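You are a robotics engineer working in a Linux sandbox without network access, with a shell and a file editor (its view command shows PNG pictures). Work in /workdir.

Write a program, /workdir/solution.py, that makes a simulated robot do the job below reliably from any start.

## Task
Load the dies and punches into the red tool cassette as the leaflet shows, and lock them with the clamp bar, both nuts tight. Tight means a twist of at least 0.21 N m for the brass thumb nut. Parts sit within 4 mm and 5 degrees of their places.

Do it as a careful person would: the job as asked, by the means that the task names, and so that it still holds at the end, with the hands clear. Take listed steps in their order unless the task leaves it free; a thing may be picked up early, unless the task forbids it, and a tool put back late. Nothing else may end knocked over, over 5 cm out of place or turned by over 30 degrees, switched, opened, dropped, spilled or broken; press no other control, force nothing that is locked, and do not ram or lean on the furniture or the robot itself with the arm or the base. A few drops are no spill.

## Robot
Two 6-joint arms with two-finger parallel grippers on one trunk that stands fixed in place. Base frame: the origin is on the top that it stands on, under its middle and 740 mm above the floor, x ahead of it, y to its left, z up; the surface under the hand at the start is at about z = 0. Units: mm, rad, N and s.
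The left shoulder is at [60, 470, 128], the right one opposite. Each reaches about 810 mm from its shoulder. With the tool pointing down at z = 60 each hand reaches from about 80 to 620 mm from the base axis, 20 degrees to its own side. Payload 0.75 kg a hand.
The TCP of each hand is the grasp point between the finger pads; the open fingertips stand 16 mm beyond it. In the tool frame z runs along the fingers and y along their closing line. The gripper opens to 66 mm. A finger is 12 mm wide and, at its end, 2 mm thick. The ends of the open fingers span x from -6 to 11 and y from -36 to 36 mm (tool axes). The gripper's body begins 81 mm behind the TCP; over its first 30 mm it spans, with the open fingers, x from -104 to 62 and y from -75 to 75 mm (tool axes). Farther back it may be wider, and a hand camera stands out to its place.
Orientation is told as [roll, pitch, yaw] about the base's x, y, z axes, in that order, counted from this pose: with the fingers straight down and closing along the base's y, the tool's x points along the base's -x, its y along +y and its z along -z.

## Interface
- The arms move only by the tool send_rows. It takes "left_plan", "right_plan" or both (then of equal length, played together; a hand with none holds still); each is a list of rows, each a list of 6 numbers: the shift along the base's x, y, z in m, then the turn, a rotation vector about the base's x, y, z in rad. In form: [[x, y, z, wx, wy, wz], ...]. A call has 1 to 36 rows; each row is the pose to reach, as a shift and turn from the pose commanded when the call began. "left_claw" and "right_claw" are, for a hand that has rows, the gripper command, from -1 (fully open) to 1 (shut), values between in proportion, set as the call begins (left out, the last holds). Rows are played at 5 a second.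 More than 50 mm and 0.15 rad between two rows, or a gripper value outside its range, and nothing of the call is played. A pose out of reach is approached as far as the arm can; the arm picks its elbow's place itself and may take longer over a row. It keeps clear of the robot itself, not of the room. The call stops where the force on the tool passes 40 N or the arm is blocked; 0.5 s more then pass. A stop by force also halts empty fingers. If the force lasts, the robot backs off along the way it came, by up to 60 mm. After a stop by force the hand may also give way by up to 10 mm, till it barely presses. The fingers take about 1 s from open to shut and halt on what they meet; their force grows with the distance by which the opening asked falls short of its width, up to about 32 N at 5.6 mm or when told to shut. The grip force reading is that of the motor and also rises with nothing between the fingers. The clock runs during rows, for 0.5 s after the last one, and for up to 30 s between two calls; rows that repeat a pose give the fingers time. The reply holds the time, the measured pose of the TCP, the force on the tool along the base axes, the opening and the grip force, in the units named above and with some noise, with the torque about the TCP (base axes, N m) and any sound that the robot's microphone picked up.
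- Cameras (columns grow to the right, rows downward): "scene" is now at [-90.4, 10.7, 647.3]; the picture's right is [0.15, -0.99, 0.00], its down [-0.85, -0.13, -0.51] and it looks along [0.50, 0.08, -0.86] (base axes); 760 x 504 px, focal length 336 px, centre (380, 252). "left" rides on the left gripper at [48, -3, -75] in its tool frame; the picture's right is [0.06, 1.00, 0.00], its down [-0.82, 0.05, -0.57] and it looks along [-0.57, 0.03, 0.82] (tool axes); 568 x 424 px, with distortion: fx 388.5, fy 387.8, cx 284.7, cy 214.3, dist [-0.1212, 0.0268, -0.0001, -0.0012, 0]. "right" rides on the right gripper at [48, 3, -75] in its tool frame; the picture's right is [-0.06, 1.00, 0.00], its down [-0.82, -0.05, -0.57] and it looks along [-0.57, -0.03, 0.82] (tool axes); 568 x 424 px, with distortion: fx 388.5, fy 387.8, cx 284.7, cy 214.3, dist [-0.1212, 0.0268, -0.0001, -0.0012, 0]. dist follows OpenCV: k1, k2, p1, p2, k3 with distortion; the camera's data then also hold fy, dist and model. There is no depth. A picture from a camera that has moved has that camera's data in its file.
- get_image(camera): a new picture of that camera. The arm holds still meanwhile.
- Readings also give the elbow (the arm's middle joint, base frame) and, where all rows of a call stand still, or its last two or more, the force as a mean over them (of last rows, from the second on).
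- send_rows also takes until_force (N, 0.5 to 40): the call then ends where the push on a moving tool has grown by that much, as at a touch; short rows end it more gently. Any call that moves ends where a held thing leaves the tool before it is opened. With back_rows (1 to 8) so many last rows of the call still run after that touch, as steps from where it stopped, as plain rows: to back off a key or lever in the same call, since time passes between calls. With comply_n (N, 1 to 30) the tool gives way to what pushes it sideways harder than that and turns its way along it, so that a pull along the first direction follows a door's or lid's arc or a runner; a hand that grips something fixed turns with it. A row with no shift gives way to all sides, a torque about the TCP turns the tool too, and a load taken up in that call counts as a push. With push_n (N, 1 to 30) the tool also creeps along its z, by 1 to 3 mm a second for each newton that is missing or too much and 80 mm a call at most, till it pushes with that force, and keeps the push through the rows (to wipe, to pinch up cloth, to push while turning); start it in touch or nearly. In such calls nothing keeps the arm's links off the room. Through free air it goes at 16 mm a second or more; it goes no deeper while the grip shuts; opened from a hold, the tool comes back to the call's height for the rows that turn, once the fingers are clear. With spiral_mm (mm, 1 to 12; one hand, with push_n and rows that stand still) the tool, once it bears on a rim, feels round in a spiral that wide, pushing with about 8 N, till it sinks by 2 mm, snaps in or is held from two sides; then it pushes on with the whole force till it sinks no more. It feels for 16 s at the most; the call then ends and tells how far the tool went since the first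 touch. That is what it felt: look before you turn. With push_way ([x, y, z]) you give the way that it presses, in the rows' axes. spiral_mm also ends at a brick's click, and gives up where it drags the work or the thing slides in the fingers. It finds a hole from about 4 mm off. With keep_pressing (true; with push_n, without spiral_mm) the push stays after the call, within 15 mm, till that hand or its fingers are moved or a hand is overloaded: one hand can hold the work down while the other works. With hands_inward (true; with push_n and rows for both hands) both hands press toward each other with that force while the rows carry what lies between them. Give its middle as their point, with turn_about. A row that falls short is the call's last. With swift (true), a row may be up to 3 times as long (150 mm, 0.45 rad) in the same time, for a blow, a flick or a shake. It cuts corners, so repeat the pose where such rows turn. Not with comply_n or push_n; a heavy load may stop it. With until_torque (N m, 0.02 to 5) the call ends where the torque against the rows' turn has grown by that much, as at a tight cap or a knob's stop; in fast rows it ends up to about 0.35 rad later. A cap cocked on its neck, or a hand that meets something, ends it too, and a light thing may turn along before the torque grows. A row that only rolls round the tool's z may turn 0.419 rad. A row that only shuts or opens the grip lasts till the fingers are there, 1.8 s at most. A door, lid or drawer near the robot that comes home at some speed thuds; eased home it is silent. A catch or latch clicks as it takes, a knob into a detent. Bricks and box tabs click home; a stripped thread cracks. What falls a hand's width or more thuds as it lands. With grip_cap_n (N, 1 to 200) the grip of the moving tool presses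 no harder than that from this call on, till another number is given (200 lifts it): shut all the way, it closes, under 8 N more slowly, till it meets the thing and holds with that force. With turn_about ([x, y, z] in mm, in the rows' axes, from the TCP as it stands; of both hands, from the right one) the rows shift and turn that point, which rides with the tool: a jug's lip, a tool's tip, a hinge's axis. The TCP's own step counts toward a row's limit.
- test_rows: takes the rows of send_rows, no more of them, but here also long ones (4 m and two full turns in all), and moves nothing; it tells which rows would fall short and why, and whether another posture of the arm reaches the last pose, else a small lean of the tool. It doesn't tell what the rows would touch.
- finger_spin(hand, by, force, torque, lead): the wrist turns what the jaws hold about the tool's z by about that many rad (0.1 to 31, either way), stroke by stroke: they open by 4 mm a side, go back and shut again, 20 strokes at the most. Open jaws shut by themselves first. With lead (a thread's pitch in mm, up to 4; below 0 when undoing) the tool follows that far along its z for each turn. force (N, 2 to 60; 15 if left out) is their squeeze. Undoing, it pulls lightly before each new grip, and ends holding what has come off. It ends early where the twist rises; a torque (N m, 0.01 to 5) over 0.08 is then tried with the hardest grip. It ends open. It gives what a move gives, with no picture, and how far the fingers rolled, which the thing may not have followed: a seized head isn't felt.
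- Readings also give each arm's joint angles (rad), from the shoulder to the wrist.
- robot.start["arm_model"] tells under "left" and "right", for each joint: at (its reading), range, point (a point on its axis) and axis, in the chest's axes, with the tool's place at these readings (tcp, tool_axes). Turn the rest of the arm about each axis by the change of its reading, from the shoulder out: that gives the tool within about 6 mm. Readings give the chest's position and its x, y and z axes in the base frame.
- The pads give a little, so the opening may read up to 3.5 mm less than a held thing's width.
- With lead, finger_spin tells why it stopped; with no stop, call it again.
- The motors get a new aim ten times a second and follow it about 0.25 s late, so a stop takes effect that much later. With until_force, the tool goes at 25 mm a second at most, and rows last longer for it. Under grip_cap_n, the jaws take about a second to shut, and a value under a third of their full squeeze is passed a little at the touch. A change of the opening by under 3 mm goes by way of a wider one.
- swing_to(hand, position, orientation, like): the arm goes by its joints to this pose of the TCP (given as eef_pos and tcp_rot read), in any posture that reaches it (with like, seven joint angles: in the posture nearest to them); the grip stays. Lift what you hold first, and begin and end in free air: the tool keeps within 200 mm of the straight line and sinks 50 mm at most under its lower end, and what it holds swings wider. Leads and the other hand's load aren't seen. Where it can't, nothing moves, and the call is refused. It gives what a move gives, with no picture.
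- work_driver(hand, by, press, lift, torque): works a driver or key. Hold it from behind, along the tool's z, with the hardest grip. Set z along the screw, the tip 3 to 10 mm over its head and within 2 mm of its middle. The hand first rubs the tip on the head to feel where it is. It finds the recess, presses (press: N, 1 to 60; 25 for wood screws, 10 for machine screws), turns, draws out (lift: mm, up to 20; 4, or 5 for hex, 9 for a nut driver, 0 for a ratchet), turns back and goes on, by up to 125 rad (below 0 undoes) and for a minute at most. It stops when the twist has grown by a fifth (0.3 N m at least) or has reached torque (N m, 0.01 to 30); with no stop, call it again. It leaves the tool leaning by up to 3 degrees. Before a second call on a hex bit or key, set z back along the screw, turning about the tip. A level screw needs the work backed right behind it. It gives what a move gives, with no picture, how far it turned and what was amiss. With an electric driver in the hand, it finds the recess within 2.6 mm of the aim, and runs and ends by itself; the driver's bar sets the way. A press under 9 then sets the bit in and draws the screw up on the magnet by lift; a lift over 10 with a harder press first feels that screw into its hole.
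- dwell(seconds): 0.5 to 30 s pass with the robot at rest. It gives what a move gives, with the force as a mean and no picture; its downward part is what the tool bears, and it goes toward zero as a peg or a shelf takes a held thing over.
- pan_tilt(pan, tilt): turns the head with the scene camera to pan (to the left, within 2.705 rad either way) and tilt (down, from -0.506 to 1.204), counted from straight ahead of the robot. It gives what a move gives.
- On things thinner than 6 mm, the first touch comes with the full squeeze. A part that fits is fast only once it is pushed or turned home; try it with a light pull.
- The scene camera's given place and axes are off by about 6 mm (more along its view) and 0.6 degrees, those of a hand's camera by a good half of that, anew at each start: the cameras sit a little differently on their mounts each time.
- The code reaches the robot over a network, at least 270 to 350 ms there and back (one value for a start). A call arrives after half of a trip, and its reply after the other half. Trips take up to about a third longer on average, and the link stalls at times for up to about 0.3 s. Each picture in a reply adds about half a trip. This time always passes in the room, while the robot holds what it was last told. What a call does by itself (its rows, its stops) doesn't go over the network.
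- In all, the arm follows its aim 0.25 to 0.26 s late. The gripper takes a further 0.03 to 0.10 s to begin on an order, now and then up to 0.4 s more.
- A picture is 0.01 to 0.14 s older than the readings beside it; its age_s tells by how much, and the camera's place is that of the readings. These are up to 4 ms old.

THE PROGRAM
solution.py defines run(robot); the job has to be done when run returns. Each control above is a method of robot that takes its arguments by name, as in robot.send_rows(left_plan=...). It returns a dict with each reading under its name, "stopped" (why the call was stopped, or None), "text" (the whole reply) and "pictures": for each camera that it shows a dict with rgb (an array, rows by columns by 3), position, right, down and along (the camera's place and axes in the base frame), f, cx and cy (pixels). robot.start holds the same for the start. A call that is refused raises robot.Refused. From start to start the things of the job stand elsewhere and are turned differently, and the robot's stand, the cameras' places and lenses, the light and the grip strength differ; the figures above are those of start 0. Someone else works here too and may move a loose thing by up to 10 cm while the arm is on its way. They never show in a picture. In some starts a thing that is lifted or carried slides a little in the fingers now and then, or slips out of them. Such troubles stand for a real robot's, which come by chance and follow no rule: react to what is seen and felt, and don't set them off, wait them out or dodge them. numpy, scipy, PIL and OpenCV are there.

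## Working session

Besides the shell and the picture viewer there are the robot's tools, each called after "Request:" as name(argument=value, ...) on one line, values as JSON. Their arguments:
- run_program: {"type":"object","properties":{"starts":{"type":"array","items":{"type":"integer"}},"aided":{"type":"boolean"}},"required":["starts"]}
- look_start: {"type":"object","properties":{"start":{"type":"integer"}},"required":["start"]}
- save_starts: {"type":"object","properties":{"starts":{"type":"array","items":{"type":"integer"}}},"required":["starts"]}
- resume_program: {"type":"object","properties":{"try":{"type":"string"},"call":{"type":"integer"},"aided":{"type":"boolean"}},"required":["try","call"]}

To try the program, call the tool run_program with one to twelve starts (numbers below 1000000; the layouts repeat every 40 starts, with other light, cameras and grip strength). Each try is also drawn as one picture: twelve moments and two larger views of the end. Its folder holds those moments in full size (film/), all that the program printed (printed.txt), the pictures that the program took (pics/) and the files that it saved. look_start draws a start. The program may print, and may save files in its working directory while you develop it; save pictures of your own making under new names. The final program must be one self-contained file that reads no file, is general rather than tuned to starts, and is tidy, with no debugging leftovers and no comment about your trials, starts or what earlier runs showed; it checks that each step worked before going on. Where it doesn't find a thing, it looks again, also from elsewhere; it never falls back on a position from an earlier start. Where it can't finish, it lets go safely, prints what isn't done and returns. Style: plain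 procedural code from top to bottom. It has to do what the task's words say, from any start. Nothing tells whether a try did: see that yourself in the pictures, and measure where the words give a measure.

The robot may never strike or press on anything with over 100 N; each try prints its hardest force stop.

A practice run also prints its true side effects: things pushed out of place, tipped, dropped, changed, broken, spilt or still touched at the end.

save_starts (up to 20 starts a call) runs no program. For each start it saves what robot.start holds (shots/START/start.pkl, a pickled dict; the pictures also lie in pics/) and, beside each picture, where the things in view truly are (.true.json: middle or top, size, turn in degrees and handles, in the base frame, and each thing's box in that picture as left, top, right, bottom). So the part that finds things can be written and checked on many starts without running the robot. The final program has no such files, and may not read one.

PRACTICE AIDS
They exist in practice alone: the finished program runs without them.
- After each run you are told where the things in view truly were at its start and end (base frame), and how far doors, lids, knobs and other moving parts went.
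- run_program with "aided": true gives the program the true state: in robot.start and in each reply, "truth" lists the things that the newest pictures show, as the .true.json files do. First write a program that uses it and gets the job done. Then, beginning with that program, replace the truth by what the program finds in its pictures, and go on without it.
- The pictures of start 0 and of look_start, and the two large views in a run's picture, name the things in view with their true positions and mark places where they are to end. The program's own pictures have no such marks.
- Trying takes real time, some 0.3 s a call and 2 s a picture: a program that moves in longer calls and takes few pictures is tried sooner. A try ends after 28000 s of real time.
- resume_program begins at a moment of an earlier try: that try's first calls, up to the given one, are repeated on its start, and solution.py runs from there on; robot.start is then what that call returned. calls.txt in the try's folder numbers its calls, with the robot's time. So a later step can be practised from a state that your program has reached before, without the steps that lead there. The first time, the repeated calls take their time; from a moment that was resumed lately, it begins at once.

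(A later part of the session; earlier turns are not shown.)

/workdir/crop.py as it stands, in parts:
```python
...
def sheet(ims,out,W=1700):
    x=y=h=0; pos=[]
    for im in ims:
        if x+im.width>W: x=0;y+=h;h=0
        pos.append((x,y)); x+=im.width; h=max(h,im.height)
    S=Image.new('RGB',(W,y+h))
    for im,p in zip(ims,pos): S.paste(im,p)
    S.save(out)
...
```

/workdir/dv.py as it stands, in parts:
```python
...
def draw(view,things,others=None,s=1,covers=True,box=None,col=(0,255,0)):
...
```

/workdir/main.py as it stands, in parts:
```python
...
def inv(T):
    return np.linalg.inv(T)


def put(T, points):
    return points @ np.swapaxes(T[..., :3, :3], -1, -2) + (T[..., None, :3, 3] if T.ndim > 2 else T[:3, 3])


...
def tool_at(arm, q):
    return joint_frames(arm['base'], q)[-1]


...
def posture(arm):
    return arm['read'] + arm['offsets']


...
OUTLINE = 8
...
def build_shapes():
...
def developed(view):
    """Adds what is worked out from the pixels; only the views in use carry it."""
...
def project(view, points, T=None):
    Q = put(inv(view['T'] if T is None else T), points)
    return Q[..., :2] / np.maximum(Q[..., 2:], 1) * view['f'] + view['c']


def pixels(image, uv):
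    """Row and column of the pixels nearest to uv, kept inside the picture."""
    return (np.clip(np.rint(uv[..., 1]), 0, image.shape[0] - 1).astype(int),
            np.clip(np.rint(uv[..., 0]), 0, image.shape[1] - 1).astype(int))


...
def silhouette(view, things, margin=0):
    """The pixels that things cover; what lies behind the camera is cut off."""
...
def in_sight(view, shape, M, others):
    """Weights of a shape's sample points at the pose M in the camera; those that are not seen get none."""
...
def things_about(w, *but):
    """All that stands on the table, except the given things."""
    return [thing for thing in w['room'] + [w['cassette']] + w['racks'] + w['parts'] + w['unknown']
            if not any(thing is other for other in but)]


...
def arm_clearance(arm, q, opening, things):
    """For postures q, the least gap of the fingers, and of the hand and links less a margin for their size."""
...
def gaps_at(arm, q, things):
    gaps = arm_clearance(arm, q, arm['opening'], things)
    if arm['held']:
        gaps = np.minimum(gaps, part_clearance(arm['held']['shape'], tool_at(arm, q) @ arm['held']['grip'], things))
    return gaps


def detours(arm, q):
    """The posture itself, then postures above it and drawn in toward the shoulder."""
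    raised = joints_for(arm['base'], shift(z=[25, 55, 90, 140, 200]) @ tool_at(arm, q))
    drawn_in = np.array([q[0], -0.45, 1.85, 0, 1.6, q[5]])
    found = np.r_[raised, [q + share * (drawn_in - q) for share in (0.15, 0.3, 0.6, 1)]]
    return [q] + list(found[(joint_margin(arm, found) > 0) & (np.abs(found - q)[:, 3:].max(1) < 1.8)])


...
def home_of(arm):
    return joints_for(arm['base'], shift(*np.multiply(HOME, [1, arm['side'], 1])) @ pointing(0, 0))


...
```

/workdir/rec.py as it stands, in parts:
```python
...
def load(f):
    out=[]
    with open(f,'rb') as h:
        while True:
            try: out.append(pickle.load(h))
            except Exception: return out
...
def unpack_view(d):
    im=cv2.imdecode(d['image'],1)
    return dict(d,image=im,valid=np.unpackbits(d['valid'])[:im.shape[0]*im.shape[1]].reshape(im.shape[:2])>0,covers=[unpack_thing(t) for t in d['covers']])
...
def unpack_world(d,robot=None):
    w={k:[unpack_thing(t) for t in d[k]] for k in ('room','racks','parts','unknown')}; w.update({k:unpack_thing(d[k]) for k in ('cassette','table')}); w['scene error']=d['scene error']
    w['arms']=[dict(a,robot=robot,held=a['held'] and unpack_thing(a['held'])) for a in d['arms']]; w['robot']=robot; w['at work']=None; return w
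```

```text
   calibration view right [ 1.23  0.57  0.92 -0.23  1.38 -2.42] 0.8
   calibration view right [ 1.37  0.58  0.98 -0.27  1.36  2.44] 0.67
   calibration view right [-0.1  -0.66  2.56  0.74  1.05  1.67] 0.76
   calibration [0.0027, -0.0068, 0.0008, -0.0133, -0.0249, 0.0209, 0.3561, 0.0427, -0.0047, -0.0012, 0.0061, 0.0012, 0.9035, 2.2423, -1.1227, -0.0007, -0.0015, 0.0018, 0.0027, 0.0017, 0.0027, -0.0174, -0.0341, 0.0473, -1.8064, 0.2145, -0.0677, -0.0024, -0.0046, 0.0012, -0.047, -3.2097, 0.6739, 0.0001, 0.0008, 0.0007, 0.7972, -0.5381, 11.3529, -0.0019, 0.0002, 0.0029, -0.3416, -0.7374, -0.0027, -0.2279, 4.6788, -0.0053, -1.8231, 3.9478, 0.0005]
ready 143.8 14.50393387
51 163s [457.09  26.79  24.  ] 3 clamp bar    c=[439.9  26.3  46.2] tilt   0.1 yaw   94.4 score 558 seen 704 sh [0.81 0.   0.9 ] cpu 1.5
56 179s [ 339. -198.   24.] 3 ear punch    c=[ 336.5 -201.2   40.2] tilt   0.2 yaw  101.8 score 333 seen 568 sh [0.63 1.   0.  ] cpu 4.5
60 195s [ 438. -276.   24.] 3 blue punch   c=[ 460.  -285.5   13.7] tilt 102.0 yaw   67.1 score 279 seen 459 sh [0.67 0.98 0.96] cpu 3.9
65 216s [ 405. -366.   24.] 3 nut          c=[ 415.8 -372.1    8.5] tilt   0.1 yaw    2.7 score 92 seen 161 sh [0.72 0.   0.67] cpu 4.1
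69 233s [ 246. -480.   24.] 3 ear punch    c=[ 243.6 -480.9   40.1] tilt   0.0 yaw  -82.1 score 377 seen 579 sh [0.67 1.   0.  ] cpu 4.1
75 263s [ 132. -240.   24.] 3 orange punch c=[ 129.4 -237.    40.2] tilt   0.0 yaw   72.5 score 348 seen 506 sh [0.72 0.99 0.71] cpu 5.0
80 284s [168. -99.  24.] 3 nut          c=[173.3 -99.7   8.7] tilt   0.0 yaw   -6.9 score 103 seen 167 sh [0.78 0.   0.66] cpu 3.2
86 313s [ 33. 129.  24.] 3 yellow die   c=[ 31.5 128.6  29.6] tilt   0.1 yaw   17.8 score 299 seen 510 sh [0.71 0.91 0.65] cpu 4.1
90 325s [111. 312.  24.] 3 blue die     c=[102.7 300.8  29.5] tilt   0.3 yaw  124.7 score 416 seen 698 sh [0.7  0.97 0.97] cpu 4.8
94 342s [342. 429.  24.] 3 red die      c=[328.6 416.5  29.7] tilt   0.2 yaw  136.4 score 227 seen 395 sh [0.71 1.   0.69] cpu 4.8
98 358s [525. 252.  24.] 3 green die    c=[513.  246.   29.7] tilt   0.1 yaw   93.6 score 377 seen 582 sh [0.74 0.96 0.9 ] cpu 4.4
cpu 65.498010759 275.596

start 44: the program ran to its end; ended at 329 s after 95 calls; force stops 0; side effects: none; picture: runs/024_start44/film.png
truly, at the start (base frame, mm): green-banded die middle [412.0, 366.0, 17.0], turned -17.0 degrees; red-banded die middle [204.0, 56.0, 30.0], turned 64.0 degrees; blue-banded die middle [180.0, 178.0, 17.0], turned 38.0 degrees; yellow-banded die middle [212.0, 430.0, 15.0], turned 108.0 degrees; ear punch middle [33.0, -211.0, 40.0], turned -60.0 degrees; orange-banded punch middle [431.0, -480.0, 40.0], turned 39.0 degrees; blue-banded punch middle [442.0, -190.0, 40.0], turned 70.0 degrees; ear punch middle [222.0, -200.0, 40.0], turned -76.0 degrees; clamp bar middle [426.0, 7.0, 47.0], turned -88.0 degrees; brass thumb nut middle [153.0, 133.0, 9.0], turned 3.0 degrees; brass thumb nut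 middle [69.0, -58.0, 9.0], turned 32.0 degrees; leaflet middle [595.0, -50.0, 133.0], turned -88.0 degrees
truly, at the end (base frame, mm): green-banded die middle [412.0, 366.0, 17.0], turned -17.0 degrees; red-banded die middle [204.0, 56.0, 30.0], turned 64.0 degrees; blue-banded die middle [180.0, 178.0, 17.0], turned 38.0 degrees; yellow-banded die middle [212.0, 430.0, 15.0], turned 108.0 degrees; ear punch middle [33.0, -211.0, 40.0], turned -60.0 degrees; orange-banded punch middle [431.0, -480.0, 40.0], turned 39.0 degrees; blue-banded punch middle [442.0, -190.0, 40.0], turned 70.0 degrees; ear punch middle [222.0, -200.0, 40.0], turned -76.0 degrees; clamp bar middle [426.0, 7.0, 47.0], turned -88.0 degrees; brass thumb nut middle [153.0, 133.0, 9.0], turned 3.0 degrees; brass thumb nut middle [69.0, -58.0, 9.0], turned 32.0 degrees; ring binder middle [620.0, 510.0, 159.0], turned -88.0 degrees
 view right [ 1.02  0.13  1.59  0.    1.42 -0.02] 0.72
   calibration view right [0.14 0.23 1.68 0.42 1.79 0.64] 0.78
   calibration view right [ 0.41 -0.12  1.95  0.    1.31 -2.21] 0.75
   calibration view right [ 0.69 -0.13  2.07  0.72  0.85  1.87] 0.79
   calibration view right [ 1.23 -0.37  2.37 -0.7   0.7  -1.99] 0.72
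   calibration view right [ 1.24  0.58  0.91 -0.23  1.39 -2.41] 0.78
   calibration view right [ 1.38  0.58  0.96 -0.27  1.37  2.45] 0.64
   calibration view right [-0.08 -0.65  2.56  0.74  1.04  1.69] 0.72
   calibration [-0.0008, -0.0022, -0.0061, 0.0193, 0.0238, -0.0291, -0.1042, -1.6636, -1.8202, 0.0022, 0.0028, -0.0004, 2.8652, 0.5174, 5.1516, -0.0001, -0.0, -0.0003, 0.003, 0.0031, 0.0023, -0.0013, -0.0041, -0.0084, 0.4687, -0.2354, 0.2986, -0.0004, -0.0045, 0.0013, 0.4547, -3.3818, -0.9734, -0.0069, 0.0015, -0.0012, -5.6617, -1.1128, -3.6939, -0.0027, 0.002, 0.005, -1.3129, 4.0865, -0.0065, 0.5606, 5.2076, -0.0062, -2.8093, 2.8284, -0.0067]
ready 144.4 14.37728584
50 163s [424.16   8.48  24.  ] 3 clamp bar    c=[424.4   7.7  46.1] tilt   0.2 yaw   92.6 score 542 seen 739 sh [0.78 0.   0.84] cpu 1.6
54 175s [372. -21.  24.] 3 ear punch    c=[338.2 -25.7  39.3] tilt   0.3 yaw  -89.6 score 68 seen 453 sh [0.24 0.96 0.  ] cpu 4.0
59 193s [ 435. -186.   24.] 3 blue punch   c=[ 442.  -189.5   40.1] tilt   0.1 yaw   69.8 score 219 seen 405 sh [0.66 0.95 0.95] cpu 3.8
64 211s [ 432. -477.   24.] 3 orange punch c=[ 431.7 -479.5   40. ] tilt   0.1 yaw   39.8 score 300 seen 484 sh [0.69 0.96 0.83] cpu 4.1
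69 230s [ 267. -564.   24.] 3 nut          c=[ 249.5 -576.     8.4] tilt   0.0 yaw   -0.7 score -59 seen 166 sh [0.06 0.   0.  ] cpu 4.2
74 248s [ 480. -612.   24.] 3 ear punch    c=[ 511.4 -645.5   40.1] tilt   0.1 yaw -180.0 score -2 seen 544 sh [0.11 0.8  0.  ] cpu 4.3
79 269s [ 222. -192.   24.] 3 ear punch    c=[ 221.9 -199.7   40. ] tilt   0.1 yaw  -76.1 score 358 seen 578 sh [0.66 1.   0.  ] cpu 4.9
83 285s [192. -30.  24.] 3 blue die     c=[224.9  -5.8  29.5] tilt   0.4 yaw   90.4 score 54 seen 573 sh [0.29 0.76 0.  ] cpu 3.8
87 299s [ 60. -54.  24.] 3 nut          c=[ 68.4 -58.9   8.7] tilt   0.1 yaw    0.2 score 90 seen 170 sh [0.71 0.   0.6 ] cpu 4.2
91 313s [ 99. -87.  24.] 3 nut          c=[ 68.4 -59.    8.6] tilt   0.1 yaw    2.4 score 96 seen 174 sh [0.75 0.   0.57] cpu 4.6
95 328s [  0. -81.  24.] 3 ear punch    c=[  3.8 -47.8  39.3] tilt   0.3 yaw   -0.0 score 55 seen 615 sh [0.23 0.8  0.  ] cpu 4.5
cpu 64.160380109 275.628

start 46: the program ran to its end; ended at 340 s after 93 calls; force stops 0; side effects: none; picture: runs/024_start46/film.png
truly, at the start (base frame, mm): green-banded die middle [37.0, 289.0, 30.0], turned -60.0 degrees; red-banded die middle [295.0, 180.0, 30.0], turned 94.0 degrees; blue-banded die middle [126.0, 234.0, 30.0], turned -116.0 degrees; yellow-banded die middle [408.0, 257.0, 30.0], turned 107.0 degrees; ear punch middle [95.0, -108.0, 40.0], turned -77.0 degrees; orange-banded punch middle [128.0, 13.0, 40.0], turned 152.0 degrees; blue-banded punch middle [376.0, -271.0, 40.0], turned 175.0 degrees; ear punch middle [237.0, -469.0, 40.0], turned -124.0 degrees; clamp bar middle [387.0, -74.0, 47.0], turned -87.0 degrees; brass thumb nut middle [341.0, 401.0, 9.0], turned -163.0 degrees; brass thumb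 nut middle [318.0, -206.0, 9.0], turned -3.0 degrees; leaflet middle [568.0, -83.0, 133.0], turned -100.0 degrees
truly, at the end (base frame, mm): green-banded die middle [37.0, 289.0, 30.0], turned -60.0 degrees; red-banded die middle [295.0, 180.0, 30.0], turned 94.0 degrees; blue-banded die middle [126.0, 234.0, 30.0], turned -116.0 degrees; yellow-banded die middle [408.0, 257.0, 30.0], turned 107.0 degrees; ear punch middle [95.0, -108.0, 40.0], turned -77.0 degrees; orange-banded punch middle [128.0, 13.0, 40.0], turned 152.0 degrees; blue-banded punch middle [376.0, -271.0, 40.0], turned 175.0 degrees; ear punch middle [237.0, -469.0, 40.0], turned -124.0 degrees; clamp bar middle [387.0, -74.0, 47.0], turned -87.0 degrees; brass thumb nut middle [341.0, 401.0, 9.0], turned -163.0 degrees; brass thumb nut middle [318.0, -206.0, 9.0], turned -3.0 degrees; leaflet middle [568.0, -83.0, 133.0], turned -100.0 degrees; ring binder middle [570.0, 510.0, 159.0], turned -88.0 degrees
alibration view right [1.13 0.06 1.68 0.   1.4  0.08] 0.71
   calibration view right [ 0.81 -0.23  2.18  0.69  0.78  1.98] 0.82
   calibration view right [ 0.49 -0.25  2.09  0.    1.3  -2.13] 0.81
   calibration view right [-0.17 -0.45  2.43  0.7   1.37  1.17] 0.85
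   calibration view right [ 1.44 -0.4   2.4  -0.76  0.84 -1.79] 0.77
   calibration view right [ 1.36  0.69  0.71 -0.34  1.66 -1.83] 0.75
   calibration view right [ 1.54  0.62  0.97 -0.35  1.55  1.55] 0.7
   calibration view right [0.89 0.77 0.72 0.7  1.73 1.5 ] 0.71
   calibration [-0.0066, -0.006, 0.0036, 0.0333, -0.0112, 0.0241, -1.7984, 0.0483, -0.4791, 0.001, 0.0033, -0.0029, 1.9192, 1.2021, 6.6784, -0.0005, 0.0023, -0.0006, -0.0073, -0.0016, 0.0006, 0.0421, 0.0082, -0.0321, 3.515, -0.6766, -0.195, 0.0032, 0.0008, -0.0033, -0.7866, -0.9562, -2.1124, -0.0012, -0.0006, -0.0006, 0.4179, -2.2485, -14.4042, -0.0063, -0.0085, -0.0033, -4.2558, 5.75, 0.0039, -1.7573, 0.252, 0.0054, 4.449, -12.3176, 0.0068]
ready 163.9 14.904353726
51 181s [387.89 -71.81  24.  ] 3 clamp bar    c=[387.6 -71.8  46.2] tilt   0.1 yaw   92.7 score 539 seen 701 sh [0.8  0.   0.87] cpu 1.5
55 191s [ 312. -198.   24.] 3 nut          c=[ 318.7 -203.6    8.5] tilt   0.1 yaw   -0.6 score 73 seen 157 sh [0.67 0.   0.53] cpu 4.0
59 205s [ 378. -270.   24.] 3 blue punch   c=[ 376.7 -269.3   40.3] tilt   0.1 yaw   -4.9 score 226 seen 400 sh [0.66 0.99 0.93] cpu 4.0
64 228s [ 246. -471.   24.] 3 ear punch    c=[ 238.8 -467.    40.2] tilt   0.1 yaw -123.4 score 368 seen 549 sh [0.72 0.99 0.  ] cpu 4.3
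68 244s [  96. -105.   24.] 3 ear punch    c=[  95.5 -107.    40.2] tilt   0.1 yaw  -76.7 score 356 seen 548 sh [0.71 0.99 0.  ] cpu 4.5
72 259s [132.  12.  24.] 3 orange punch c=[128.4  14.5  40. ] tilt   0.1 yaw  151.8 score 285 seen 452 sh [0.69 0.99 0.86] cpu 4.5
77 283s [288. 171.  24.] 3 red die      c=[294.9 181.6  29.7] tilt   0.1 yaw   94.4 score 173 seen 285 sh [0.69 1.   0.93] cpu 3.6
81 295s [129. 240.  24.] 3 blue die     c=[126.  235.4  29.4] tilt   0.1 yaw   64.2 score 398 seen 685 sh [0.69 0.97 0.88] cpu 4.2
85 307s [ 39. 294.  24.] 3 green die    c=[ 37.  289.9  29.5] tilt   0.2 yaw  119.9 score 341 seen 582 sh [0.68 0.99 0.92] cpu 4.7
89 324s [333. 396.  24.] 3 nut          c=[340.3 402.9   8.4] tilt   0.1 yaw   -1.2 score 75 seen 157 sh [0.65 0.   0.63] cpu 4.6
93 340s [417. 264.  24.] 3 yellow die   c=[407.7 258.5  29.6] tilt   0.1 yaw  106.8 score 262 seen 462 sh [0.71 0.83 0.77] cpu 5.1
cpu 65.569084937 279.112

start 48: the program crashed; ended at 101 s after 35 calls; force stops 0; side effects: none; picture: runs/024_start48/film.png
truly, at the start (base frame, mm): green-banded die middle [46.0, 314.0, 30.0], turned 78.0 degrees; red-banded die middle [485.0, 512.0, 30.0], turned 68.0 degrees; blue-banded die middle [193.0, 501.0, 17.0], turned -85.0 degrees; yellow-banded die middle [444.0, 308.0, 30.0], turned 165.0 degrees; ear punch middle [96.0, -229.0, 40.0], turned -39.0 degrees; orange-banded punch middle [86.0, 86.0, 40.0], turned 20.0 degrees; blue-banded punch middle [106.0, -160.0, 40.0], turned -132.0 degrees; ear punch middle [438.0, -84.0, 40.0], turned 136.0 degrees; clamp bar middle [416.0, 113.0, 47.0], turned -85.0 degrees; brass thumb nut middle [335.0, 306.0, 9.0], turned 76.0 degrees; brass thumb nut middle [157.0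, 15.0, 9.0], turned 21.0 degrees; pen pot middle [690.0, -370.0, 49.0], turned -90.0 degrees; ring binder middle [620.0, 660.0, 159.0], turned -88.0 degrees
truly, at the end (base frame, mm): green-banded die middle [46.0, 314.0, 30.0], turned 78.0 degrees; red-banded die middle [485.0, 512.0, 30.0], turned 68.0 degrees; blue-banded die middle [193.0, 501.0, 17.0], turned -85.0 degrees; yellow-banded die middle [444.0, 308.0, 30.0], turned 165.0 degrees; ear punch middle [96.0, -229.0, 40.0], turned -39.0 degrees; orange-banded punch middle [86.0, 86.0, 40.0], turned 20.0 degrees; blue-banded punch middle [106.0, -160.0, 40.0], turned -132.0 degrees; ear punch middle [438.0, -84.0, 40.0], turned 136.0 degrees; clamp bar middle [416.0, 113.0, 47.0], turned -85.0 degrees; brass thumb nut middle [335.0, 306.0, 9.0], turned 76.0 degrees; brass thumb nut middle [157.0, 15.0, 9.0], turned 21.0 degrees; ring binder middle [620.0, 660.0, 159.0], turned -88.0 degrees
   calibration view left [-0.82 -0.18  1.95  0.    1.37  0.22] 0.65
   calibration view left [ 0.03 -0.28  2.11 -0.    1.31  2.13] 0.66
   calibration view left [-0.08  0.29  1.59 -0.06  1.95 -0.09] 0.84
   calibration view left [-0.96  0.49  1.05  0.    1.6   2.18] 0.71
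   calibration view left [-1.4   0.51  1.15  0.33  1.61 -1.94] 0.72
   calibration view left [-1.2  -0.54  2.42  0.61  0.78  2.13] 0.82
   calibration view left [-0.65 -0.59  2.45 -0.42  0.66 -2.49] 0.85
   calibration view left [ 0.72 -0.47  2.45 -0.7   1.39 -1.16] 0.8
Traceback (most recent call last):
  File "solution.py", line 11, in run
    build_shapes(); w=get_ready(R); print('ready',R.clock,time.process_time())
                      ~~~~~~~~~^^^
  File "/workdir/main.py", line 1159, in get_ready
    calibrate(w, scene)
    ~~~~~~~~~^^^^^^^^^^
  File "/workdir/main.py", line 1065, in calibrate
    raise Setback('the %s hand camera does not find the cassette' % arm['name'])
main.Setback: the right hand camera does not find the cassette

start 49: the program ran to its end; ended at 372 s after 98 calls; force stops 0; side effects: none; picture: runs/024_start49/film.png
truly, at the start (base frame, mm): green-banded die middle [149.0, 99.0, 30.0], turned -39.0 degrees; red-banded die middle [260.0, 222.0, 30.0], turned -43.0 degrees; blue-banded die middle [39.0, 207.0, 30.0], turned 0.0 degrees; yellow-banded die middle [347.0, 218.0, 30.0], turned 70.0 degrees; ear punch middle [193.0, -407.0, 40.0], turned -138.0 degrees; orange-banded punch middle [409.0, -79.0, 40.0], turned 12.0 degrees; blue-banded punch middle [258.0, -150.0, 14.0], turned -109.0 degrees; ear punch middle [161.0, -1.0, 40.0], turned -96.0 degrees; clamp bar middle [445.0, 158.0, 47.0], turned 85.0 degrees; brass thumb nut middle [369.0, 31.0, 9.0], turned 93.0 degrees; brass thumb nut middle [96.0, -203.0, 9.0], turned -96.0 degrees; pen pot middle [690.0, -470.0, 49.0], turned -90.0 degrees; leaflet middle [631.0, -44.0, 133.0], turned -91.0 degrees
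truly, at the end (base frame, mm): green-banded die middle [149.0, 99.0, 30.0], turned -39.0 degrees; red-banded die middle [260.0, 222.0, 30.0], turned -43.0 degrees; blue-banded die middle [39.0, 207.0, 30.0], turned 0.0 degrees; yellow-banded die middle [347.0, 218.0, 30.0], turned 70.0 degrees; ear punch middle [193.0, -407.0, 40.0], turned -138.0 degrees; orange-banded punch middle [409.0, -79.0, 40.0], turned 12.0 degrees; blue-banded punch middle [258.0, -150.0, 14.0], turned -109.0 degrees; ear punch middle [161.0, -1.0, 40.0], turned -96.0 degrees; clamp bar middle [445.0, 158.0, 47.0], turned 85.0 degrees; brass thumb nut middle [369.0, 31.0, 9.0], turned 93.0 degrees; brass thumb nut middle [96.0, -203.0, 9.0], turned -96.0 degrees; ring binder middle [620.0, 560.0, 159.0], turned -88.0 degrees; pen pot middle [690.0, -470.0, 49.0], turned -90.0 degrees
] 0.82
   calibration view right [1.07 0.27 1.4  0.   1.48 0.02] 0.24
   calibration view right [1.02 0.33 1.47 0.5  0.79 2.33] 0.43
   calibration view right [ 1.42  0.44  1.29 -0.63  1.02 -2.01] 0.7
   calibration view right [ 1.4   0.6   0.99 -0.33  1.67  1.91] 0.68
   calibration view right [0.25 0.26 1.64 0.48 1.76 0.74] 0.79
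   calibration view right [ 0.54 -0.05  1.88  0.    1.31 -2.08] 0.74
   calibration view right [ 1.28 -0.22  2.23 -0.74  0.72 -1.92] 0.74
   calibration view right [ 0.23 -0.64  2.55  0.69  0.84  1.95] 0.53
   calibration [-0.0002, -0.0012, 0.0014, -0.0306, -0.0365, 0.0668, 1.2837, -1.8885, -0.5369, -0.0002, -0.0018, -0.0001, 4.2133, -1.8697, 1.3819, -0.0007, 0.0012, 0.0017, 0.0134, 0.003, -0.0091, -0.0995, 0.0095, -0.0322, -1.9072, 1.4636, -1.5777, -0.0069, -0.0025, 0.0059, 1.2926, 0.26, 8.7661, 0.001, 0.0015, -0.0017, -1.7542, -6.1285, -0.1407, -0.0156, 0.0026, 0.0134, -5.7745, -0.2593, -0.0159, 1.0804, 0.8968, -0.0168, -10.3691, 0.9541, -0.0148]
ready 176.6 14.847660286
55 196s [450.87 152.21  24.  ] 3 clamp bar    c=[450.2 150.5  46.4] tilt   0.2 yaw   84.5 score 548 seen 707 sh [0.8 0.  0.9] cpu 1.4
59 208s [378.  24.  24.] 3 ear punch    c=[357.3  25.8  13.2] tilt 101.8 yaw  -91.0 score 78 seen 494 sh [0.26 0.84 0.  ] cpu 4.2
63 224s [351. 201.  24.] 3 yellow die   c=[353.2 211.9  29.5] tilt   0.1 yaw   69.4 score 258 seen 469 sh [0.64 1.   0.73] cpu 4.3
67 238s [261. 207.  24.] 3 red die      c=[265.8 216.7  29.6] tilt   0.1 yaw  136.9 score 208 seen 380 sh [0.7  0.99 0.82] cpu 4.2
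71 256s [159.  96.  24.] 3 green die    c=[153.9  94.7  29.5] tilt   0.0 yaw  140.9 score 356 seen 591 sh [0.7  0.96 0.89] cpu 4.1
75 270s [174.   0.  24.] 3 ear punch    c=[164.3  -5.2  40.1] tilt   0.2 yaw  -96.6 score 376 seen 567 sh [0.71 0.99 0.  ] cpu 4.8
80 297s [ 48. 210.  24.] 3 blue die     c=[ 45.1 203.8  29.5] tilt   0.1 yaw   -0.5 score 410 seen 697 sh [0.71 0.93 0.92] cpu 3.7
85 319s [  96. -204.   24.] 3 nut          c=[  97.3 -206.1    8.6] tilt   0.0 yaw    6.2 score 96 seen 160 sh [0.73 0.   0.73] cpu 4.0
89 332s [ 234. -144.   24.] 3 blue punch   c=[ 259.7 -155.2   13.9] tilt 102.0 yaw -109.4 score 298 seen 465 sh [0.72 0.97 0.96] cpu 4.8
93 348s [420. -84.  24.] 3 orange punch c=[412.2 -85.2  40.5] tilt   0.2 yaw   11.4 score 278 seen 480 sh [0.64 0.99 0.81] cpu 4.9
98 371s [ 207. -420.   24.] 3 ear punch    c=[ 191.5 -411.4   40.4] tilt   0.1 yaw -138.3 score 370 seen 594 sh [0.68 0.98 0.  ] cpu 5.0
cpu 67.505073189 300.988

start 50: the program ran to its end; ended at 390 s after 99 calls; force stops 0; side effects: none; picture: runs/024_start50/film.png
truly, at the start (base frame, mm): green-banded die middle [278.0, 208.0, 30.0], turned 120.0 degrees; red-banded die middle [95.0, 342.0, 30.0], turned 104.0 degrees; blue-banded die middle [102.0, 271.0, 30.0], turned 125.0 degrees; yellow-banded die middle [263.0, 493.0, 17.0], turned -165.0 degrees; ear punch middle [439.0, -171.0, 40.0], turned 127.0 degrees; orange-banded punch middle [177.0, 52.0, 40.0], turned -66.0 degrees; blue-banded punch middle [423.0, -350.0, 40.0], turned -126.0 degrees; ear punch middle [45.0, -251.0, 40.0], turned -139.0 degrees; clamp bar middle [402.0, 60.0, 47.0], turned -85.0 degrees; brass thumb nut middle [494.0, 45.0, 9.0], turned -51.0 degrees; brass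 thumb nut middle [292.0, -413.0, 9.0], turned -89.0 degrees; leaflet middle [636.0, -13.0, 133.0], turned -89.0 degrees
truly, at the end (base frame, mm): green-banded die middle [278.0, 208.0, 30.0], turned 120.0 degrees; red-banded die middle [95.0, 342.0, 30.0], turned 104.0 degrees; blue-banded die middle [102.0, 271.0, 30.0], turned 125.0 degrees; yellow-banded die middle [263.0, 493.0, 17.0], turned -165.0 degrees; ear punch middle [439.0, -171.0, 40.0], turned 127.0 degrees; orange-banded punch middle [177.0, 52.0, 40.0], turned -66.0 degrees; blue-banded punch middle [423.0, -350.0, 40.0], turned -126.0 degrees; ear punch middle [45.0, -251.0, 40.0], turned -139.0 degrees; clamp bar middle [402.0, 60.0, 47.0], turned -85.0 degrees; brass thumb nut middle [494.0, 45.0, 9.0], turned -51.0 degrees; brass thumb nut middle [292.0, -413.0, 9.0], turned -89.0 degrees; ring binder middle [620.0, 560.0, 159.0], turned -88.0 degrees
76
   calibration view right [1.08 0.27 1.39 0.   1.48 0.03] 0.37
   calibration view right [1.03 0.33 1.46 0.49 0.78 2.34] 0.78
   calibration view right [ 1.43  0.45  1.27 -0.63  1.03 -2.01] 0.67
   calibration view right [ 1.41  0.62  0.96 -0.33  1.68  1.92] 0.62
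   calibration view right [0.26 0.26 1.65 0.48 1.75 0.74] 0.74
   calibration view right [ 0.55 -0.05  1.88  0.    1.31 -2.07] 0.71
   calibration view right [ 1.29 -0.21  2.23 -0.74  0.73 -1.9 ] 0.7
   calibration view right [ 0.25 -0.64  2.55  0.68  0.82  1.98] 0.66
   calibration [-0.0003, 0.0015, -0.0078, 0.0075, -0.0119, 0.0408, -1.0582, -1.4583, -1.4049, 0.0008, 0.0004, -0.0001, 1.6376, 0.8409, 2.0296, -0.0034, -0.0, 0.0014, 0.0037, 0.0017, -0.0023, -0.0249, -0.021, 0.0491, -2.0614, 1.6731, -0.8896, -0.0022, -0.004, 0.0016, 3.2816, 1.5689, 6.9409, -0.0081, 0.0022, 0.0004, -0.7298, -7.2162, 1.6163, 0.0036, 0.005, -0.0005, 11.1352, -2.5973, -0.0001, -11.1544, 1.9799, -0.0008, 11.501, -5.4271, -0.0024]
ready 194.4 15.382703415
56 215s [404.78  60.11  24.  ] 3 clamp bar    c=[405.2  59.7  46.1] tilt   0.2 yaw   94.5 score 452 seen 667 sh [0.73 0.   0.85] cpu 1.4
60 229s [498.  45.  24.] 3 nut          c=[498.   45.1   8.4] tilt   0.1 yaw    1.6 score 75 seen 150 sh [0.7  0.   0.55] cpu 4.6
65 252s [282. 204.  24.] 3 green die    c=[281.8 207.6  29.6] tilt   0.1 yaw  119.5 score 373 seen 578 sh [0.73 1.   0.77] cpu 4.6
69 268s [186.  51.  24.] 3 orange punch c=[180.4  51.9  40. ] tilt   0.1 yaw  114.2 score 278 seen 497 sh [0.66 0.97 0.63] cpu 5.1
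73 285s [114. 282.  24.] 3 blue die     c=[105.7 270.7  29.3] tilt   0.2 yaw  125.1 score 406 seen 687 sh [0.71 0.86 0.92] cpu 4.4
77 301s [ 96. 333.  24.] 3 red die      c=[ 98.5 341.9  29.4] tilt   0.2 yaw  104.7 score 236 seen 396 sh [0.66 0.98 0.97] cpu 4.1
81 319s [264. 489.  24.] 3 yellow die   c=[266.3 492.9  16.7] tilt  97.8 yaw -165.5 score 336 seen 452 sh [0.75 0.99 0.86] cpu 3.1
86 337s [ 459. -180.   24.] 3 ear punch    c=[ 442.1 -171.6   40.2] tilt   0.3 yaw  126.6 score 319 seen 541 sh [0.63 0.98 0.  ] cpu 4.7
90 351s [ 414. -342.   24.] 3 blue punch   c=[ 425.8 -350.1   40. ] tilt   0.0 yaw   53.7 score 215 seen 399 sh [0.62 0.97 0.89] cpu 4.9
94 365s [ 288. -405.   24.] 3 nut          c=[ 295.4 -413.1    8.3] tilt   0.1 yaw   -1.1 score 76 seen 158 sh [0.66 0.   0.63] cpu 5.1
99 389s [  54. -252.   24.] 3 ear punch    c=[  47.8 -250.2   39.9] tilt   0.2 yaw -138.7 score 340 seen 554 sh [0.66 0.99 0.  ] cpu 4.1
cpu 67.81898254 279.724

start 51: the program ran to its end; ended at 405 s after 103 calls; force stops 0; side effects: none; picture: runs/024_start51/film.png
truly, at the start (base frame, mm): green-banded die middle [439.0, 189.0, 30.0], turned 31.0 degrees; red-banded die middle [486.0, 377.0, 30.0], turned -169.0 degrees; blue-banded die middle [144.0, 250.0, 30.0], turned -160.0 degrees; yellow-banded die middle [378.0, 65.0, 30.0], turned 121.0 degrees; ear punch middle [93.0, -183.0, 40.0], turned 84.0 degrees; orange-banded punch middle [369.0, -383.0, 40.0], turned 132.0 degrees; blue-banded punch middle [422.0, -6.0, 40.0], turned -7.0 degrees; ear punch middle [409.0, -83.0, 40.0], turned 71.0 degrees; clamp bar middle [123.0, 29.0, 47.0], turned -90.0 degrees; brass thumb nut middle [422.0, 292.0, 9.0], turned -22.0 degrees; brass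 thumb nut middle [435.0, -186.0, 9.0], turned -44.0 degrees; leaflet middle [618.0, 107.0, 133.0], turned -98.0 degrees
truly, at the end (base frame, mm): green-banded die middle [439.0, 189.0, 30.0], turned 31.0 degrees; red-banded die middle [486.0, 377.0, 30.0], turned -169.0 degrees; blue-banded die middle [144.0, 250.0, 30.0], turned -160.0 degrees; yellow-banded die middle [378.0, 65.0, 30.0], turned 121.0 degrees; ear punch middle [93.0, -183.0, 40.0], turned 84.0 degrees; orange-banded punch middle [369.0, -383.0, 40.0], turned 132.0 degrees; blue-banded punch middle [422.0, -6.0, 40.0], turned -7.0 degrees; ear punch middle [409.0, -83.0, 40.0], turned 71.0 degrees; clamp bar middle [123.0, 29.0, 47.0], turned -90.0 degrees; brass thumb nut middle [422.0, 292.0, 9.0], turned -22.0 degrees; brass thumb nut middle [435.0, -186.0, 9.0], turned -44.0 degrees
   calibration view right [ 1.09  0.26  1.4  -0.    1.48  0.04] 0.74
   calibration view right [1.03 0.33 1.48 0.49 0.78 2.35] 0.82
   calibration view right [ 1.43  0.45  1.28 -0.63  1.03 -2.  ] 0.8
   calibration view right [ 1.42  0.61  0.97 -0.33  1.68  1.92] 0.73
   calibration view right [0.26 0.25 1.66 0.48 1.75 0.74] 0.81
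   calibration view right [ 0.55 -0.06  1.89 -0.    1.31 -2.07] 0.79
   calibration view right [ 1.3  -0.21  2.23 -0.74  0.73 -1.89] 0.79
   calibration view right [ 0.25 -0.65  2.56  0.67  0.83  1.98] 0.79
   calibration [-0.0008, -0.0029, 0.004, -0.0098, 0.0116, -0.0196, 1.7111, -0.2196, 0.2429, -0.0012, 0.0006, -0.0003, 2.596, -0.8031, -0.9746, 0.0012, 0.001, -0.0008, 0.0049, -0.0024, -0.0003, -0.0357, 0.024, -0.0377, -0.1487, 0.9149, -0.9849, -0.0003, 0.0025, 0.0022, 0.9278, 1.0024, -0.7827, -0.0041, 0.0001, -0.001, -0.0796, 0.1026, -4.0263, -0.01, 0.0072, -0.0028, -8.8506, -5.3753, 0.0033, -9.4319, -6.4162, -0.0006, -7.6319, -6.2138, 0.0035]
ready 193.4 15.36933072
57 212s [126.19  28.28  24.  ] 3 clamp bar    c=[120.5  27.4  46.1] tilt   0.2 yaw   90.3 score 483 seen 660 sh [0.78 0.   0.86] cpu 1.5
61 228s [417.  -9.  24.] 3 blue punch   c=[419.4  -7.9  40.2] tilt   0.2 yaw   -6.9 score 234 seen 404 sh [0.67 0.98 0.81] cpu 3.7
66 246s [423. -93.  24.] 3 ear punch    c=[405.6 -85.1  40.3] tilt   0.2 yaw   71.0 score 360 seen 549 sh [0.68 0.99 0.  ] cpu 4.4
71 266s [ 420. -183.   24.] 3 nut          c=[ 430.8 -188.2    8.3] tilt   0.1 yaw    0.9 score 83 seen 157 sh [0.72 0.   0.56] cpu 4.4
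75 281s [ 372. -393.   24.] 3 orange punch c=[ 365.1 -384.8   40. ] tilt   0.1 yaw  131.3 score 275 seen 501 sh [0.66 0.99 0.52] cpu 4.5
79 300s [  93. -192.   24.] 3 ear punch    c=[  89.3 -184.1   40.1] tilt   0.0 yaw   83.9 score 352 seen 541 sh [0.69 0.99 0.  ] cpu 4.5
85 329s [390.  63.  24.] 3 yellow die   c=[375.1  63.   29.9] tilt   0.3 yaw  120.8 score 239 seen 419 sh [0.66 1.   0.6 ] cpu 4.5
89 345s [432. 186.  24.] 3 green die    c=[436.4 186.8  29.7] tilt   0.2 yaw   30.8 score 333 seen 561 sh [0.68 1.   0.88] cpu 4.8
93 360s [411. 285.  24.] 3 nut          c=[419.4 289.3   8.7] tilt   0.1 yaw    1.1 score 86 seen 159 sh [0.67 0.   0.73] cpu 3.8
98 382s [486. 375.  24.] 3 red die      c=[483.6 374.6  29.6] tilt   0.1 yaw   10.4 score 161 seen 359 sh [0.58 0.98 0.67] cpu 3.8
103 404s [147. 252.  24.] 3 blue die     c=[141.9 248.5  30. ] tilt   0.2 yaw   19.5 score 407 seen 689 sh [0.7  0.95 0.92] cpu 4.5
cpu 66.319713302 279.064
```

```bash
cd /workdir
cat > t4.py <<'E'
from dv import *
import rec,sys
build_shapes()
C=rec.load('runs/024_start26/cases.pk'); w=rec.unpack_world(C[-1]['w']); a=w['arms'][1]
things=things_about(w)
for q in (posture(a),home_of(a)):
    print(q,tool_at(a,q)[:3,3],[(t['kind'],arm_clearance(a,q[None],66,[t]).round(1)) for t in things if arm_clearance(a,q[None],66,[t])<28])
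for d in detours(a,posture(a)): print(d,gaps_at(a,np.linspace(posture(a),d,8),things),gaps_at(a,np.linspace(d,home_of(a),12),things))
print(w['table']['T'][:2,3],w['table']['shape']['half'])
ims=[]
for s in (44,49):
    C=rec.load(f'runs/024_start{s}/cases.pk'); V=developed(rec.unpack_view(C[0]['views'][-1]))
    ims.append(draw(V,[]).resize((608,403)))
    A=V['areas']
    ims.append(Image.fromarray(A[0]).convert('RGB').resize((608,403)))
    pal=np.array([(255,0,0),(255,128,0),(255,255,0),(0,255,0),(0,80,255),(255,255,255)])
    ims.append(Image.fromarray((np.einsum('kij,kc->ijc',A[1:]/255.,pal)).clip(0,255).astype(np.uint8)).resize((608,403)))
sheet(ims,'pics/a.png',1830)
E
python3 t4.py; head -12 runs/024_start49/printed.txt | cut -c1-100
```

```text
[-0.18 -0.04  1.9   0.36  1.36  2.88] [ 388.61 -454.66  154.84] [('unseen', array([27.5]))]
[ 0.08 -0.53  1.89  0.    1.78  0.08] [ 250. -450.  280.] []
[-0.18 -0.04  1.9   0.36  1.36  2.88] [27.44 27.44 27.44 27.44 27.44 27.44 27.44 27.44] [ 27.44 141.77  21.02   9.15   6.34  13.21  15.92  20.85 232.87 243.19 242.3  238.48]
[-0.18 -0.06  1.84  0.35  1.44  2.91] [ 27.44 130.99 134.55 138.12 141.69 145.27 148.85 152.44] [152.44 164.42  21.39   9.42   6.39  12.97  15.94  20.59 239.26 245.49 242.14 238.48]
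[-0.18 -0.07  1.76  0.35  1.53  2.94] [ 27.44 135.22 143.03 150.87 158.73 166.62 174.53 182.44] [182.44 191.59  21.86   9.8    6.51  12.75  16.03  20.35 247.03 245.27 242.03 238.48]
[-0.18 -0.08  1.65  0.35  1.64  2.98] [ 27.44 140.11 152.89 165.74 178.64 191.57 204.51 217.44] [217.44 223.35  22.43  10.28   6.72  12.59  16.22  20.17 248.09 245.19 241.98 238.48]
[-0.18 -0.1   1.9   0.31  1.39  2.88] [ 27.44 130.45 133.45 136.42 139.38 142.35 145.31 148.27] [148.27 160.55  17.88   6.61   4.32  11.58  14.37  19.57 237.33 244.93 241.84 238.48]
[-0.18 -0.16  1.89  0.25  1.43  2.88] [ 27.44 133.45 139.38 145.31 151.23 157.14 163.04 168.93] [168.93 179.21  15.2    4.39   2.49  10.05  12.91  18.33 241.75 244.07 241.38 238.48]
[-0.18 -0.28  1.87  0.14  1.5   2.88] [ 27.44 139.38 151.23 163.04 174.81 186.52 198.17 209.75] [209.75 216.04  11.32   0.97  -0.56   7.26  10.27  15.97 244.07 242.3  240.43 238.48]
[-0.18 -0.45  1.85  0.    1.6   2.88] [ 27.44 147.28 166.97 186.52 205.9   26.63  24.09  21.24] [ 21.24  26.17   8.48  -2.07  -3.8    3.87   7.18  12.98 240.43 239.79 239.14 238.48]
[346.5  30. ] [436.5 645.    0.5]
   calibration view left [-1.01  0.11  1.61  0.    1.42  0.04] 0.76
   calibration view left [-0.12  0.23  1.69 -0.41  1.8  -0.62] 0.74
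   calibration view left [-0.39 -0.13  1.96 -0.    1.3   2.23] 0.73
   calibration view left [-0.67 -0.14  2.08 -0.73  0.86 -1.85] 0.79
   calibration view left [-1.21 -0.39  2.39  0.69  0.7   2.01] 0.75
   calibration view left [-1.23  0.55  0.96  0.23  1.36  2.42] 0.75
   calibration view left [-1.37  0.55  1.01  0.27  1.34 -2.45] 0.71
   calibration view left [ 0.13 -0.65  2.56 -0.75  1.06 -1.65] 0.82
   calibration view right [1.07 0.27 1.4  0.   1.48 0.02] 0.24
   calibration view right [1.02 0.33 1.47 0.5  0.79 2.33] 0.43
   calibration view right [ 1.42  0.44  1.29 -0.63  1.02 -2.01] 0.7
   calibration view right [ 1.4   0.6   0.99 -0.33  1.67  1.91] 0.68
```

View /workdir/pics/a.png

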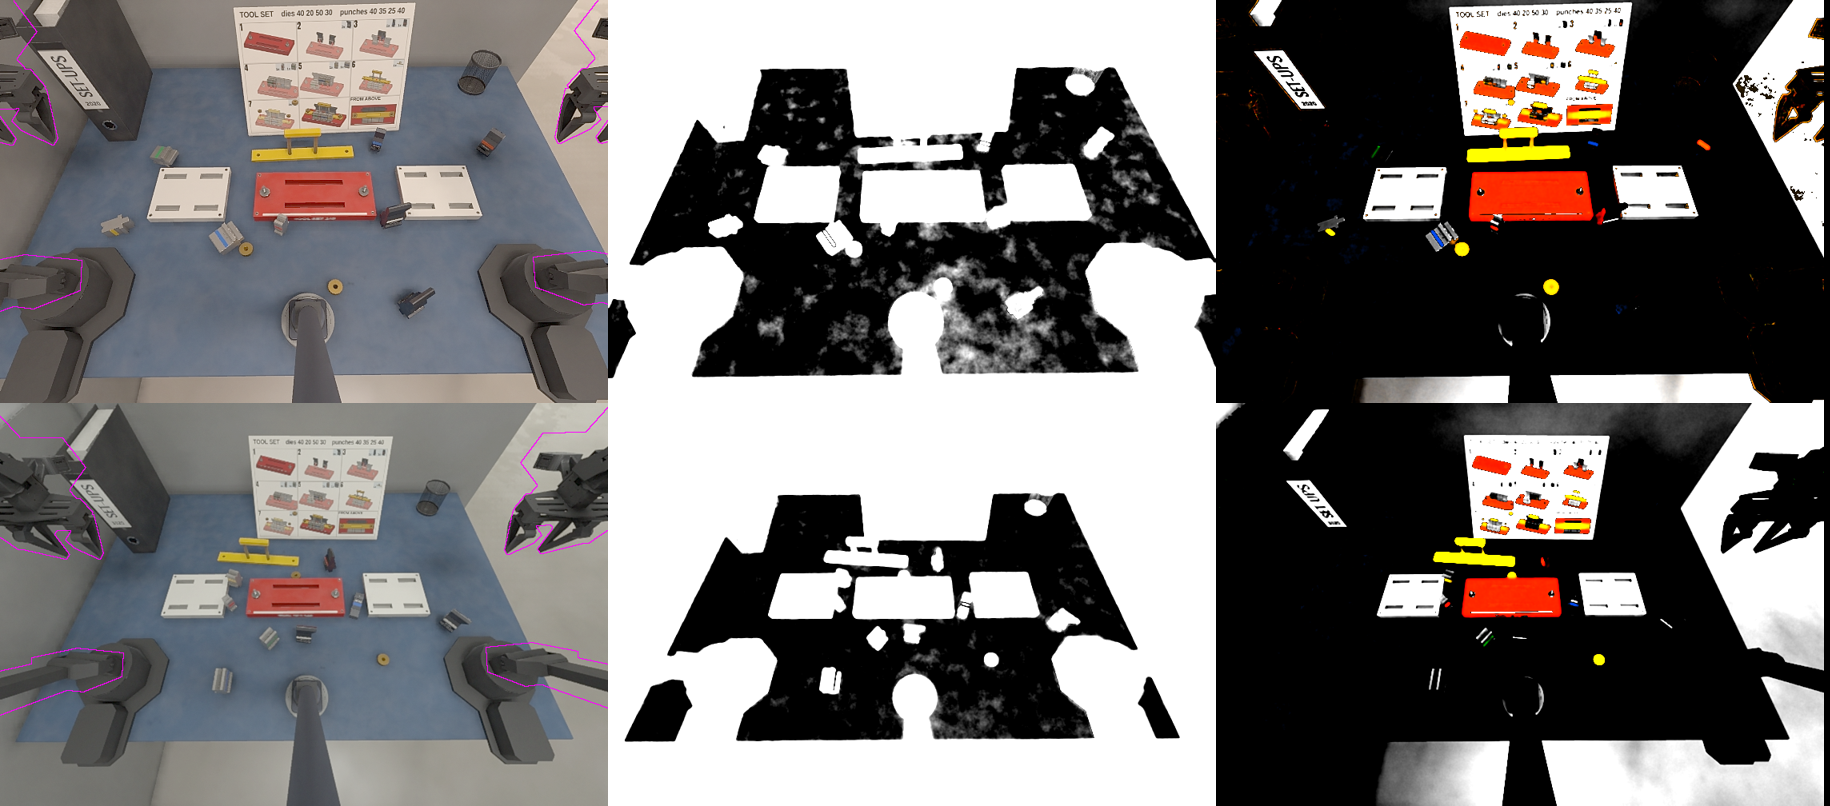

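```bash
cd /workdir; cat > t4.py <<'E'
from dv import *
import rec,sys,collections
build_shapes()
D=collections.defaultdict(list)
for s in (0,5,7,26,42,43,44,46,49,50,51):
    C=rec.load(f'runs/024_start{s}/cases.pk'); W=rec.unpack_world(C[-1]['w']); parts=[p for p in W['parts'] if p['shares'][0]>.5]
    line=[]
    for i,c in enumerate(C):
      for j,v in enumerate(c['views']):
        if j==2 and i>0: continue
        V=rec.unpack_view(v); sm=cv2.GaussianBlur(V['image'].astype(np.float32),(0,0),.7); r,g,b=cv2.split(np.log(sm+4)); bl,gr,li=b-r,g-(r+b)/2,(r+g+b)/3
        tab=silhouette(V,[W['table']])&~silhouette(V,W['room']+W['parts']+W['racks']+[W['cassette']]+V['covers'],8)&V['valid']
        if tab.sum()<3000: continue
        m=[np.median(a[tab]) for a in (bl,gr,li)]
        if j==2 or (j==0 and i in(1,len(C)-1)): line.append('%.2f(%.2f,%.2f) g%.2f l%.1f'%(m[0],*(np.percentile(bl[tab],[3,97])-m[0]),m[1],m[2]))
        for p in parts+W['racks']+[W['cassette']]:
            sh=p['shape']; w=in_sight(V,sh,inv(V['T'])@p['T'],[o for o in parts+W['racks']+[W['cassette']]+W['room'][:3] if o is not p]); px=pixels(bl,project(V,put(p['T'],sh['points'])))
            for name,k in (('col',(w>.2)&(sh['clue']>OUTLINE)),('body',(w>.2)&(sh['clue']==OUTLINE))):
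                if k.sum()>4:
                    key=(p['kind'] if name=='col' else sh['family'],name)
                    if name=='col': D[key].append([np.median(a[px][k])-mm for a,mm in zip((bl,gr,li),m)])
                    else: D[key]+=list(np.c_[bl[px][k]-m[0],gr[px][k]-m[1],li[px][k]-m[2]][::5])
    print(s,' | '.join(line))
for k,v in sorted(D.items()):
    v=np.array(v); b=v[:,0]+.43; g=v[:,1]*1.15; h=np.degrees(np.arctan2(g,b)); h=np.where((h<0)&(np.median(np.abs(h))>100),h+360,h)
    P=[5,25,50,75,95]; print(k,len(v),'db',np.percentile(v[:,0],P),'dg',np.percentile(v[:,1],[5,50,95]),'dl',np.percentile(v[:,2],[5,50,95]),*(('hue',np.percentile(h,[10,50,90]).round(),'str',np.percentile(np.hypot(b,g),[10,50,90])) if k[1]=='col' else ()))
E
python3 t4.py
```

```text
0 0.51(-0.08,0.08) g0.02 l4.2 | 0.45(-0.10,0.06) g-0.01 l4.1 | 0.39(-0.38,0.09) g-0.01 l3.8
5 0.41(-0.08,0.08) g0.03 l4.0 | 0.44(-0.07,0.07) g-0.01 l4.1 | 0.30(-0.11,0.07) g-0.01 l4.2
7 0.55(-0.08,0.09) g-0.01 l4.2 | 0.53(-0.08,0.07) g-0.02 l4.4 | 0.42(-0.46,0.08) g-0.02 l4.0
26 0.45(-0.30,0.08) g-0.01 l4.2 | 0.40(-0.14,0.09) g-0.02 l4.2 | 0.42(-0.43,0.08) g-0.01 l4.0
42 0.41(-0.07,0.08) g-0.02 l4.1 | 0.36(-0.10,0.10) g-0.05 l4.0 | 0.43(-0.52,0.09) g-0.02 l3.7
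43 0.44(-0.08,0.09) g0.01 l4.0 | 0.35(-0.11,0.10) g0.00 l4.0 | 0.39(-0.40,0.10) g0.01 l4.0
44 0.29(-0.28,0.08) g-0.03 l4.2 | 0.29(-0.18,0.09) g-0.03 l4.2 | 0.28(-0.52,0.10) g-0.02 l4.2
46 0.41(-0.08,0.08) g-0.02 l4.2 | 0.41(-0.12,0.09) g-0.01 l4.2 | 0.46(-0.29,0.08) g-0.02 l4.1
49 0.44(-0.08,0.08) g0.01 l4.2 | 0.52(-0.06,0.06) g0.01 l4.2 | 0.43(-0.34,0.08) g-0.00 l4.0
50 0.46(-0.07,0.08) g-0.02 l4.4 | 0.40(-0.08,0.08) g-0.04 l4.1 | 0.41(-0.29,0.14) g-0.03 l4.3
51 0.42(-0.08,0.08) g-0.02 l4.2 | 0.38(-0.16,0.09) g-0.02 l3.8 | 0.46(-0.48,0.12) g-0.00 l4.2
('blue die', 'col') 22 db [0.4  0.73 0.82 1.03 1.1 ] dg [-0.03  0.03  0.1 ] dl [-0.83 -0.21  0.26] hue [-1.  1.  4.] str [1.06 1.26 1.52]
('blue punch', 'col') 36 db [0.45 0.67 0.77 0.91 1.08] dg [-0.05  0.01  0.07] dl [-0.78 -0.56  0.23] hue [-3.  0.  3.] str [0.94 1.2  1.44]
('cassette', 'col') 150 db [-1.93 -1.81 -1.72 -1.59 -1.39] dg [-0.57 -0.51 -0.42] dl [-0.9   0.02  0.31] hue [203. 204. 206.] str [1.17 1.41 1.58]
('clamp bar', 'col') 113 db [-2.56 -2.46 -2.3  -2.05 -1.82] dg [0.51 0.73 0.85] dl [-0.14  0.26  0.61] hue [155. 156. 157.] str [1.54 2.05 2.32]
('die', 'body') 5606 db [-0.7  -0.53 -0.43 -0.28 -0.03] dg [-0.12  0.01  0.04] dl [-0.82 -0.1   0.67]
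('green die', 'col') 37 db [-0.46 -0.23 -0.11 -0.02  0.12] dg [0.3  0.66 0.92] dl [-1.03 -0.62  0.08] hue [59. 69. 78.] str [0.44 0.85 1.07]
('nut', 'col') 142 db [-1.51 -1.44 -1.37 -1.28 -1.09] dg [0.17 0.26 0.29] dl [-1.01  0.01  0.82] hue [159. 163. 165.] str [0.75 0.99 1.11]
('orange punch', 'col') 31 db [-2.47 -2.24 -2.07 -1.86 -1.63] dg [-0.29 -0.22 -0.09] dl [-0.85 -0.65  0.19] hue [184. 188. 194.] str [1.32 1.66 2.01]
('punch', 'body') 7096 db [-0.71 -0.42 -0.32 -0.08  0.18] dg [-0.24 -0.02  0.02] dl [-1.66 -0.84  0.1 ]
('rack', 'col') 219 db [-0.54 -0.52 -0.5  -0.47 -0.43] dg [0.02 0.03 0.04] dl [0.4  0.98 1.19] hue [107. 153. 163.] str [0.04 0.08 0.11]
('red die', 'col') 14 db [-1.86 -1.57 -1.45 -1.19 -0.99] dg [-0.63 -0.48 -0.24] dl [-1.06 -0.59 -0.22] hue [203. 209. 213.] str [0.79 1.2  1.43]
('yellow die', 'col') 32 db [-2.6  -1.95 -1.68 -1.54 -1.17] dg [0.22 0.45 0.79] dl [-0.62 -0.2   0.23] hue [156. 158. 161.] str [0.88 1.35 2.28]
```

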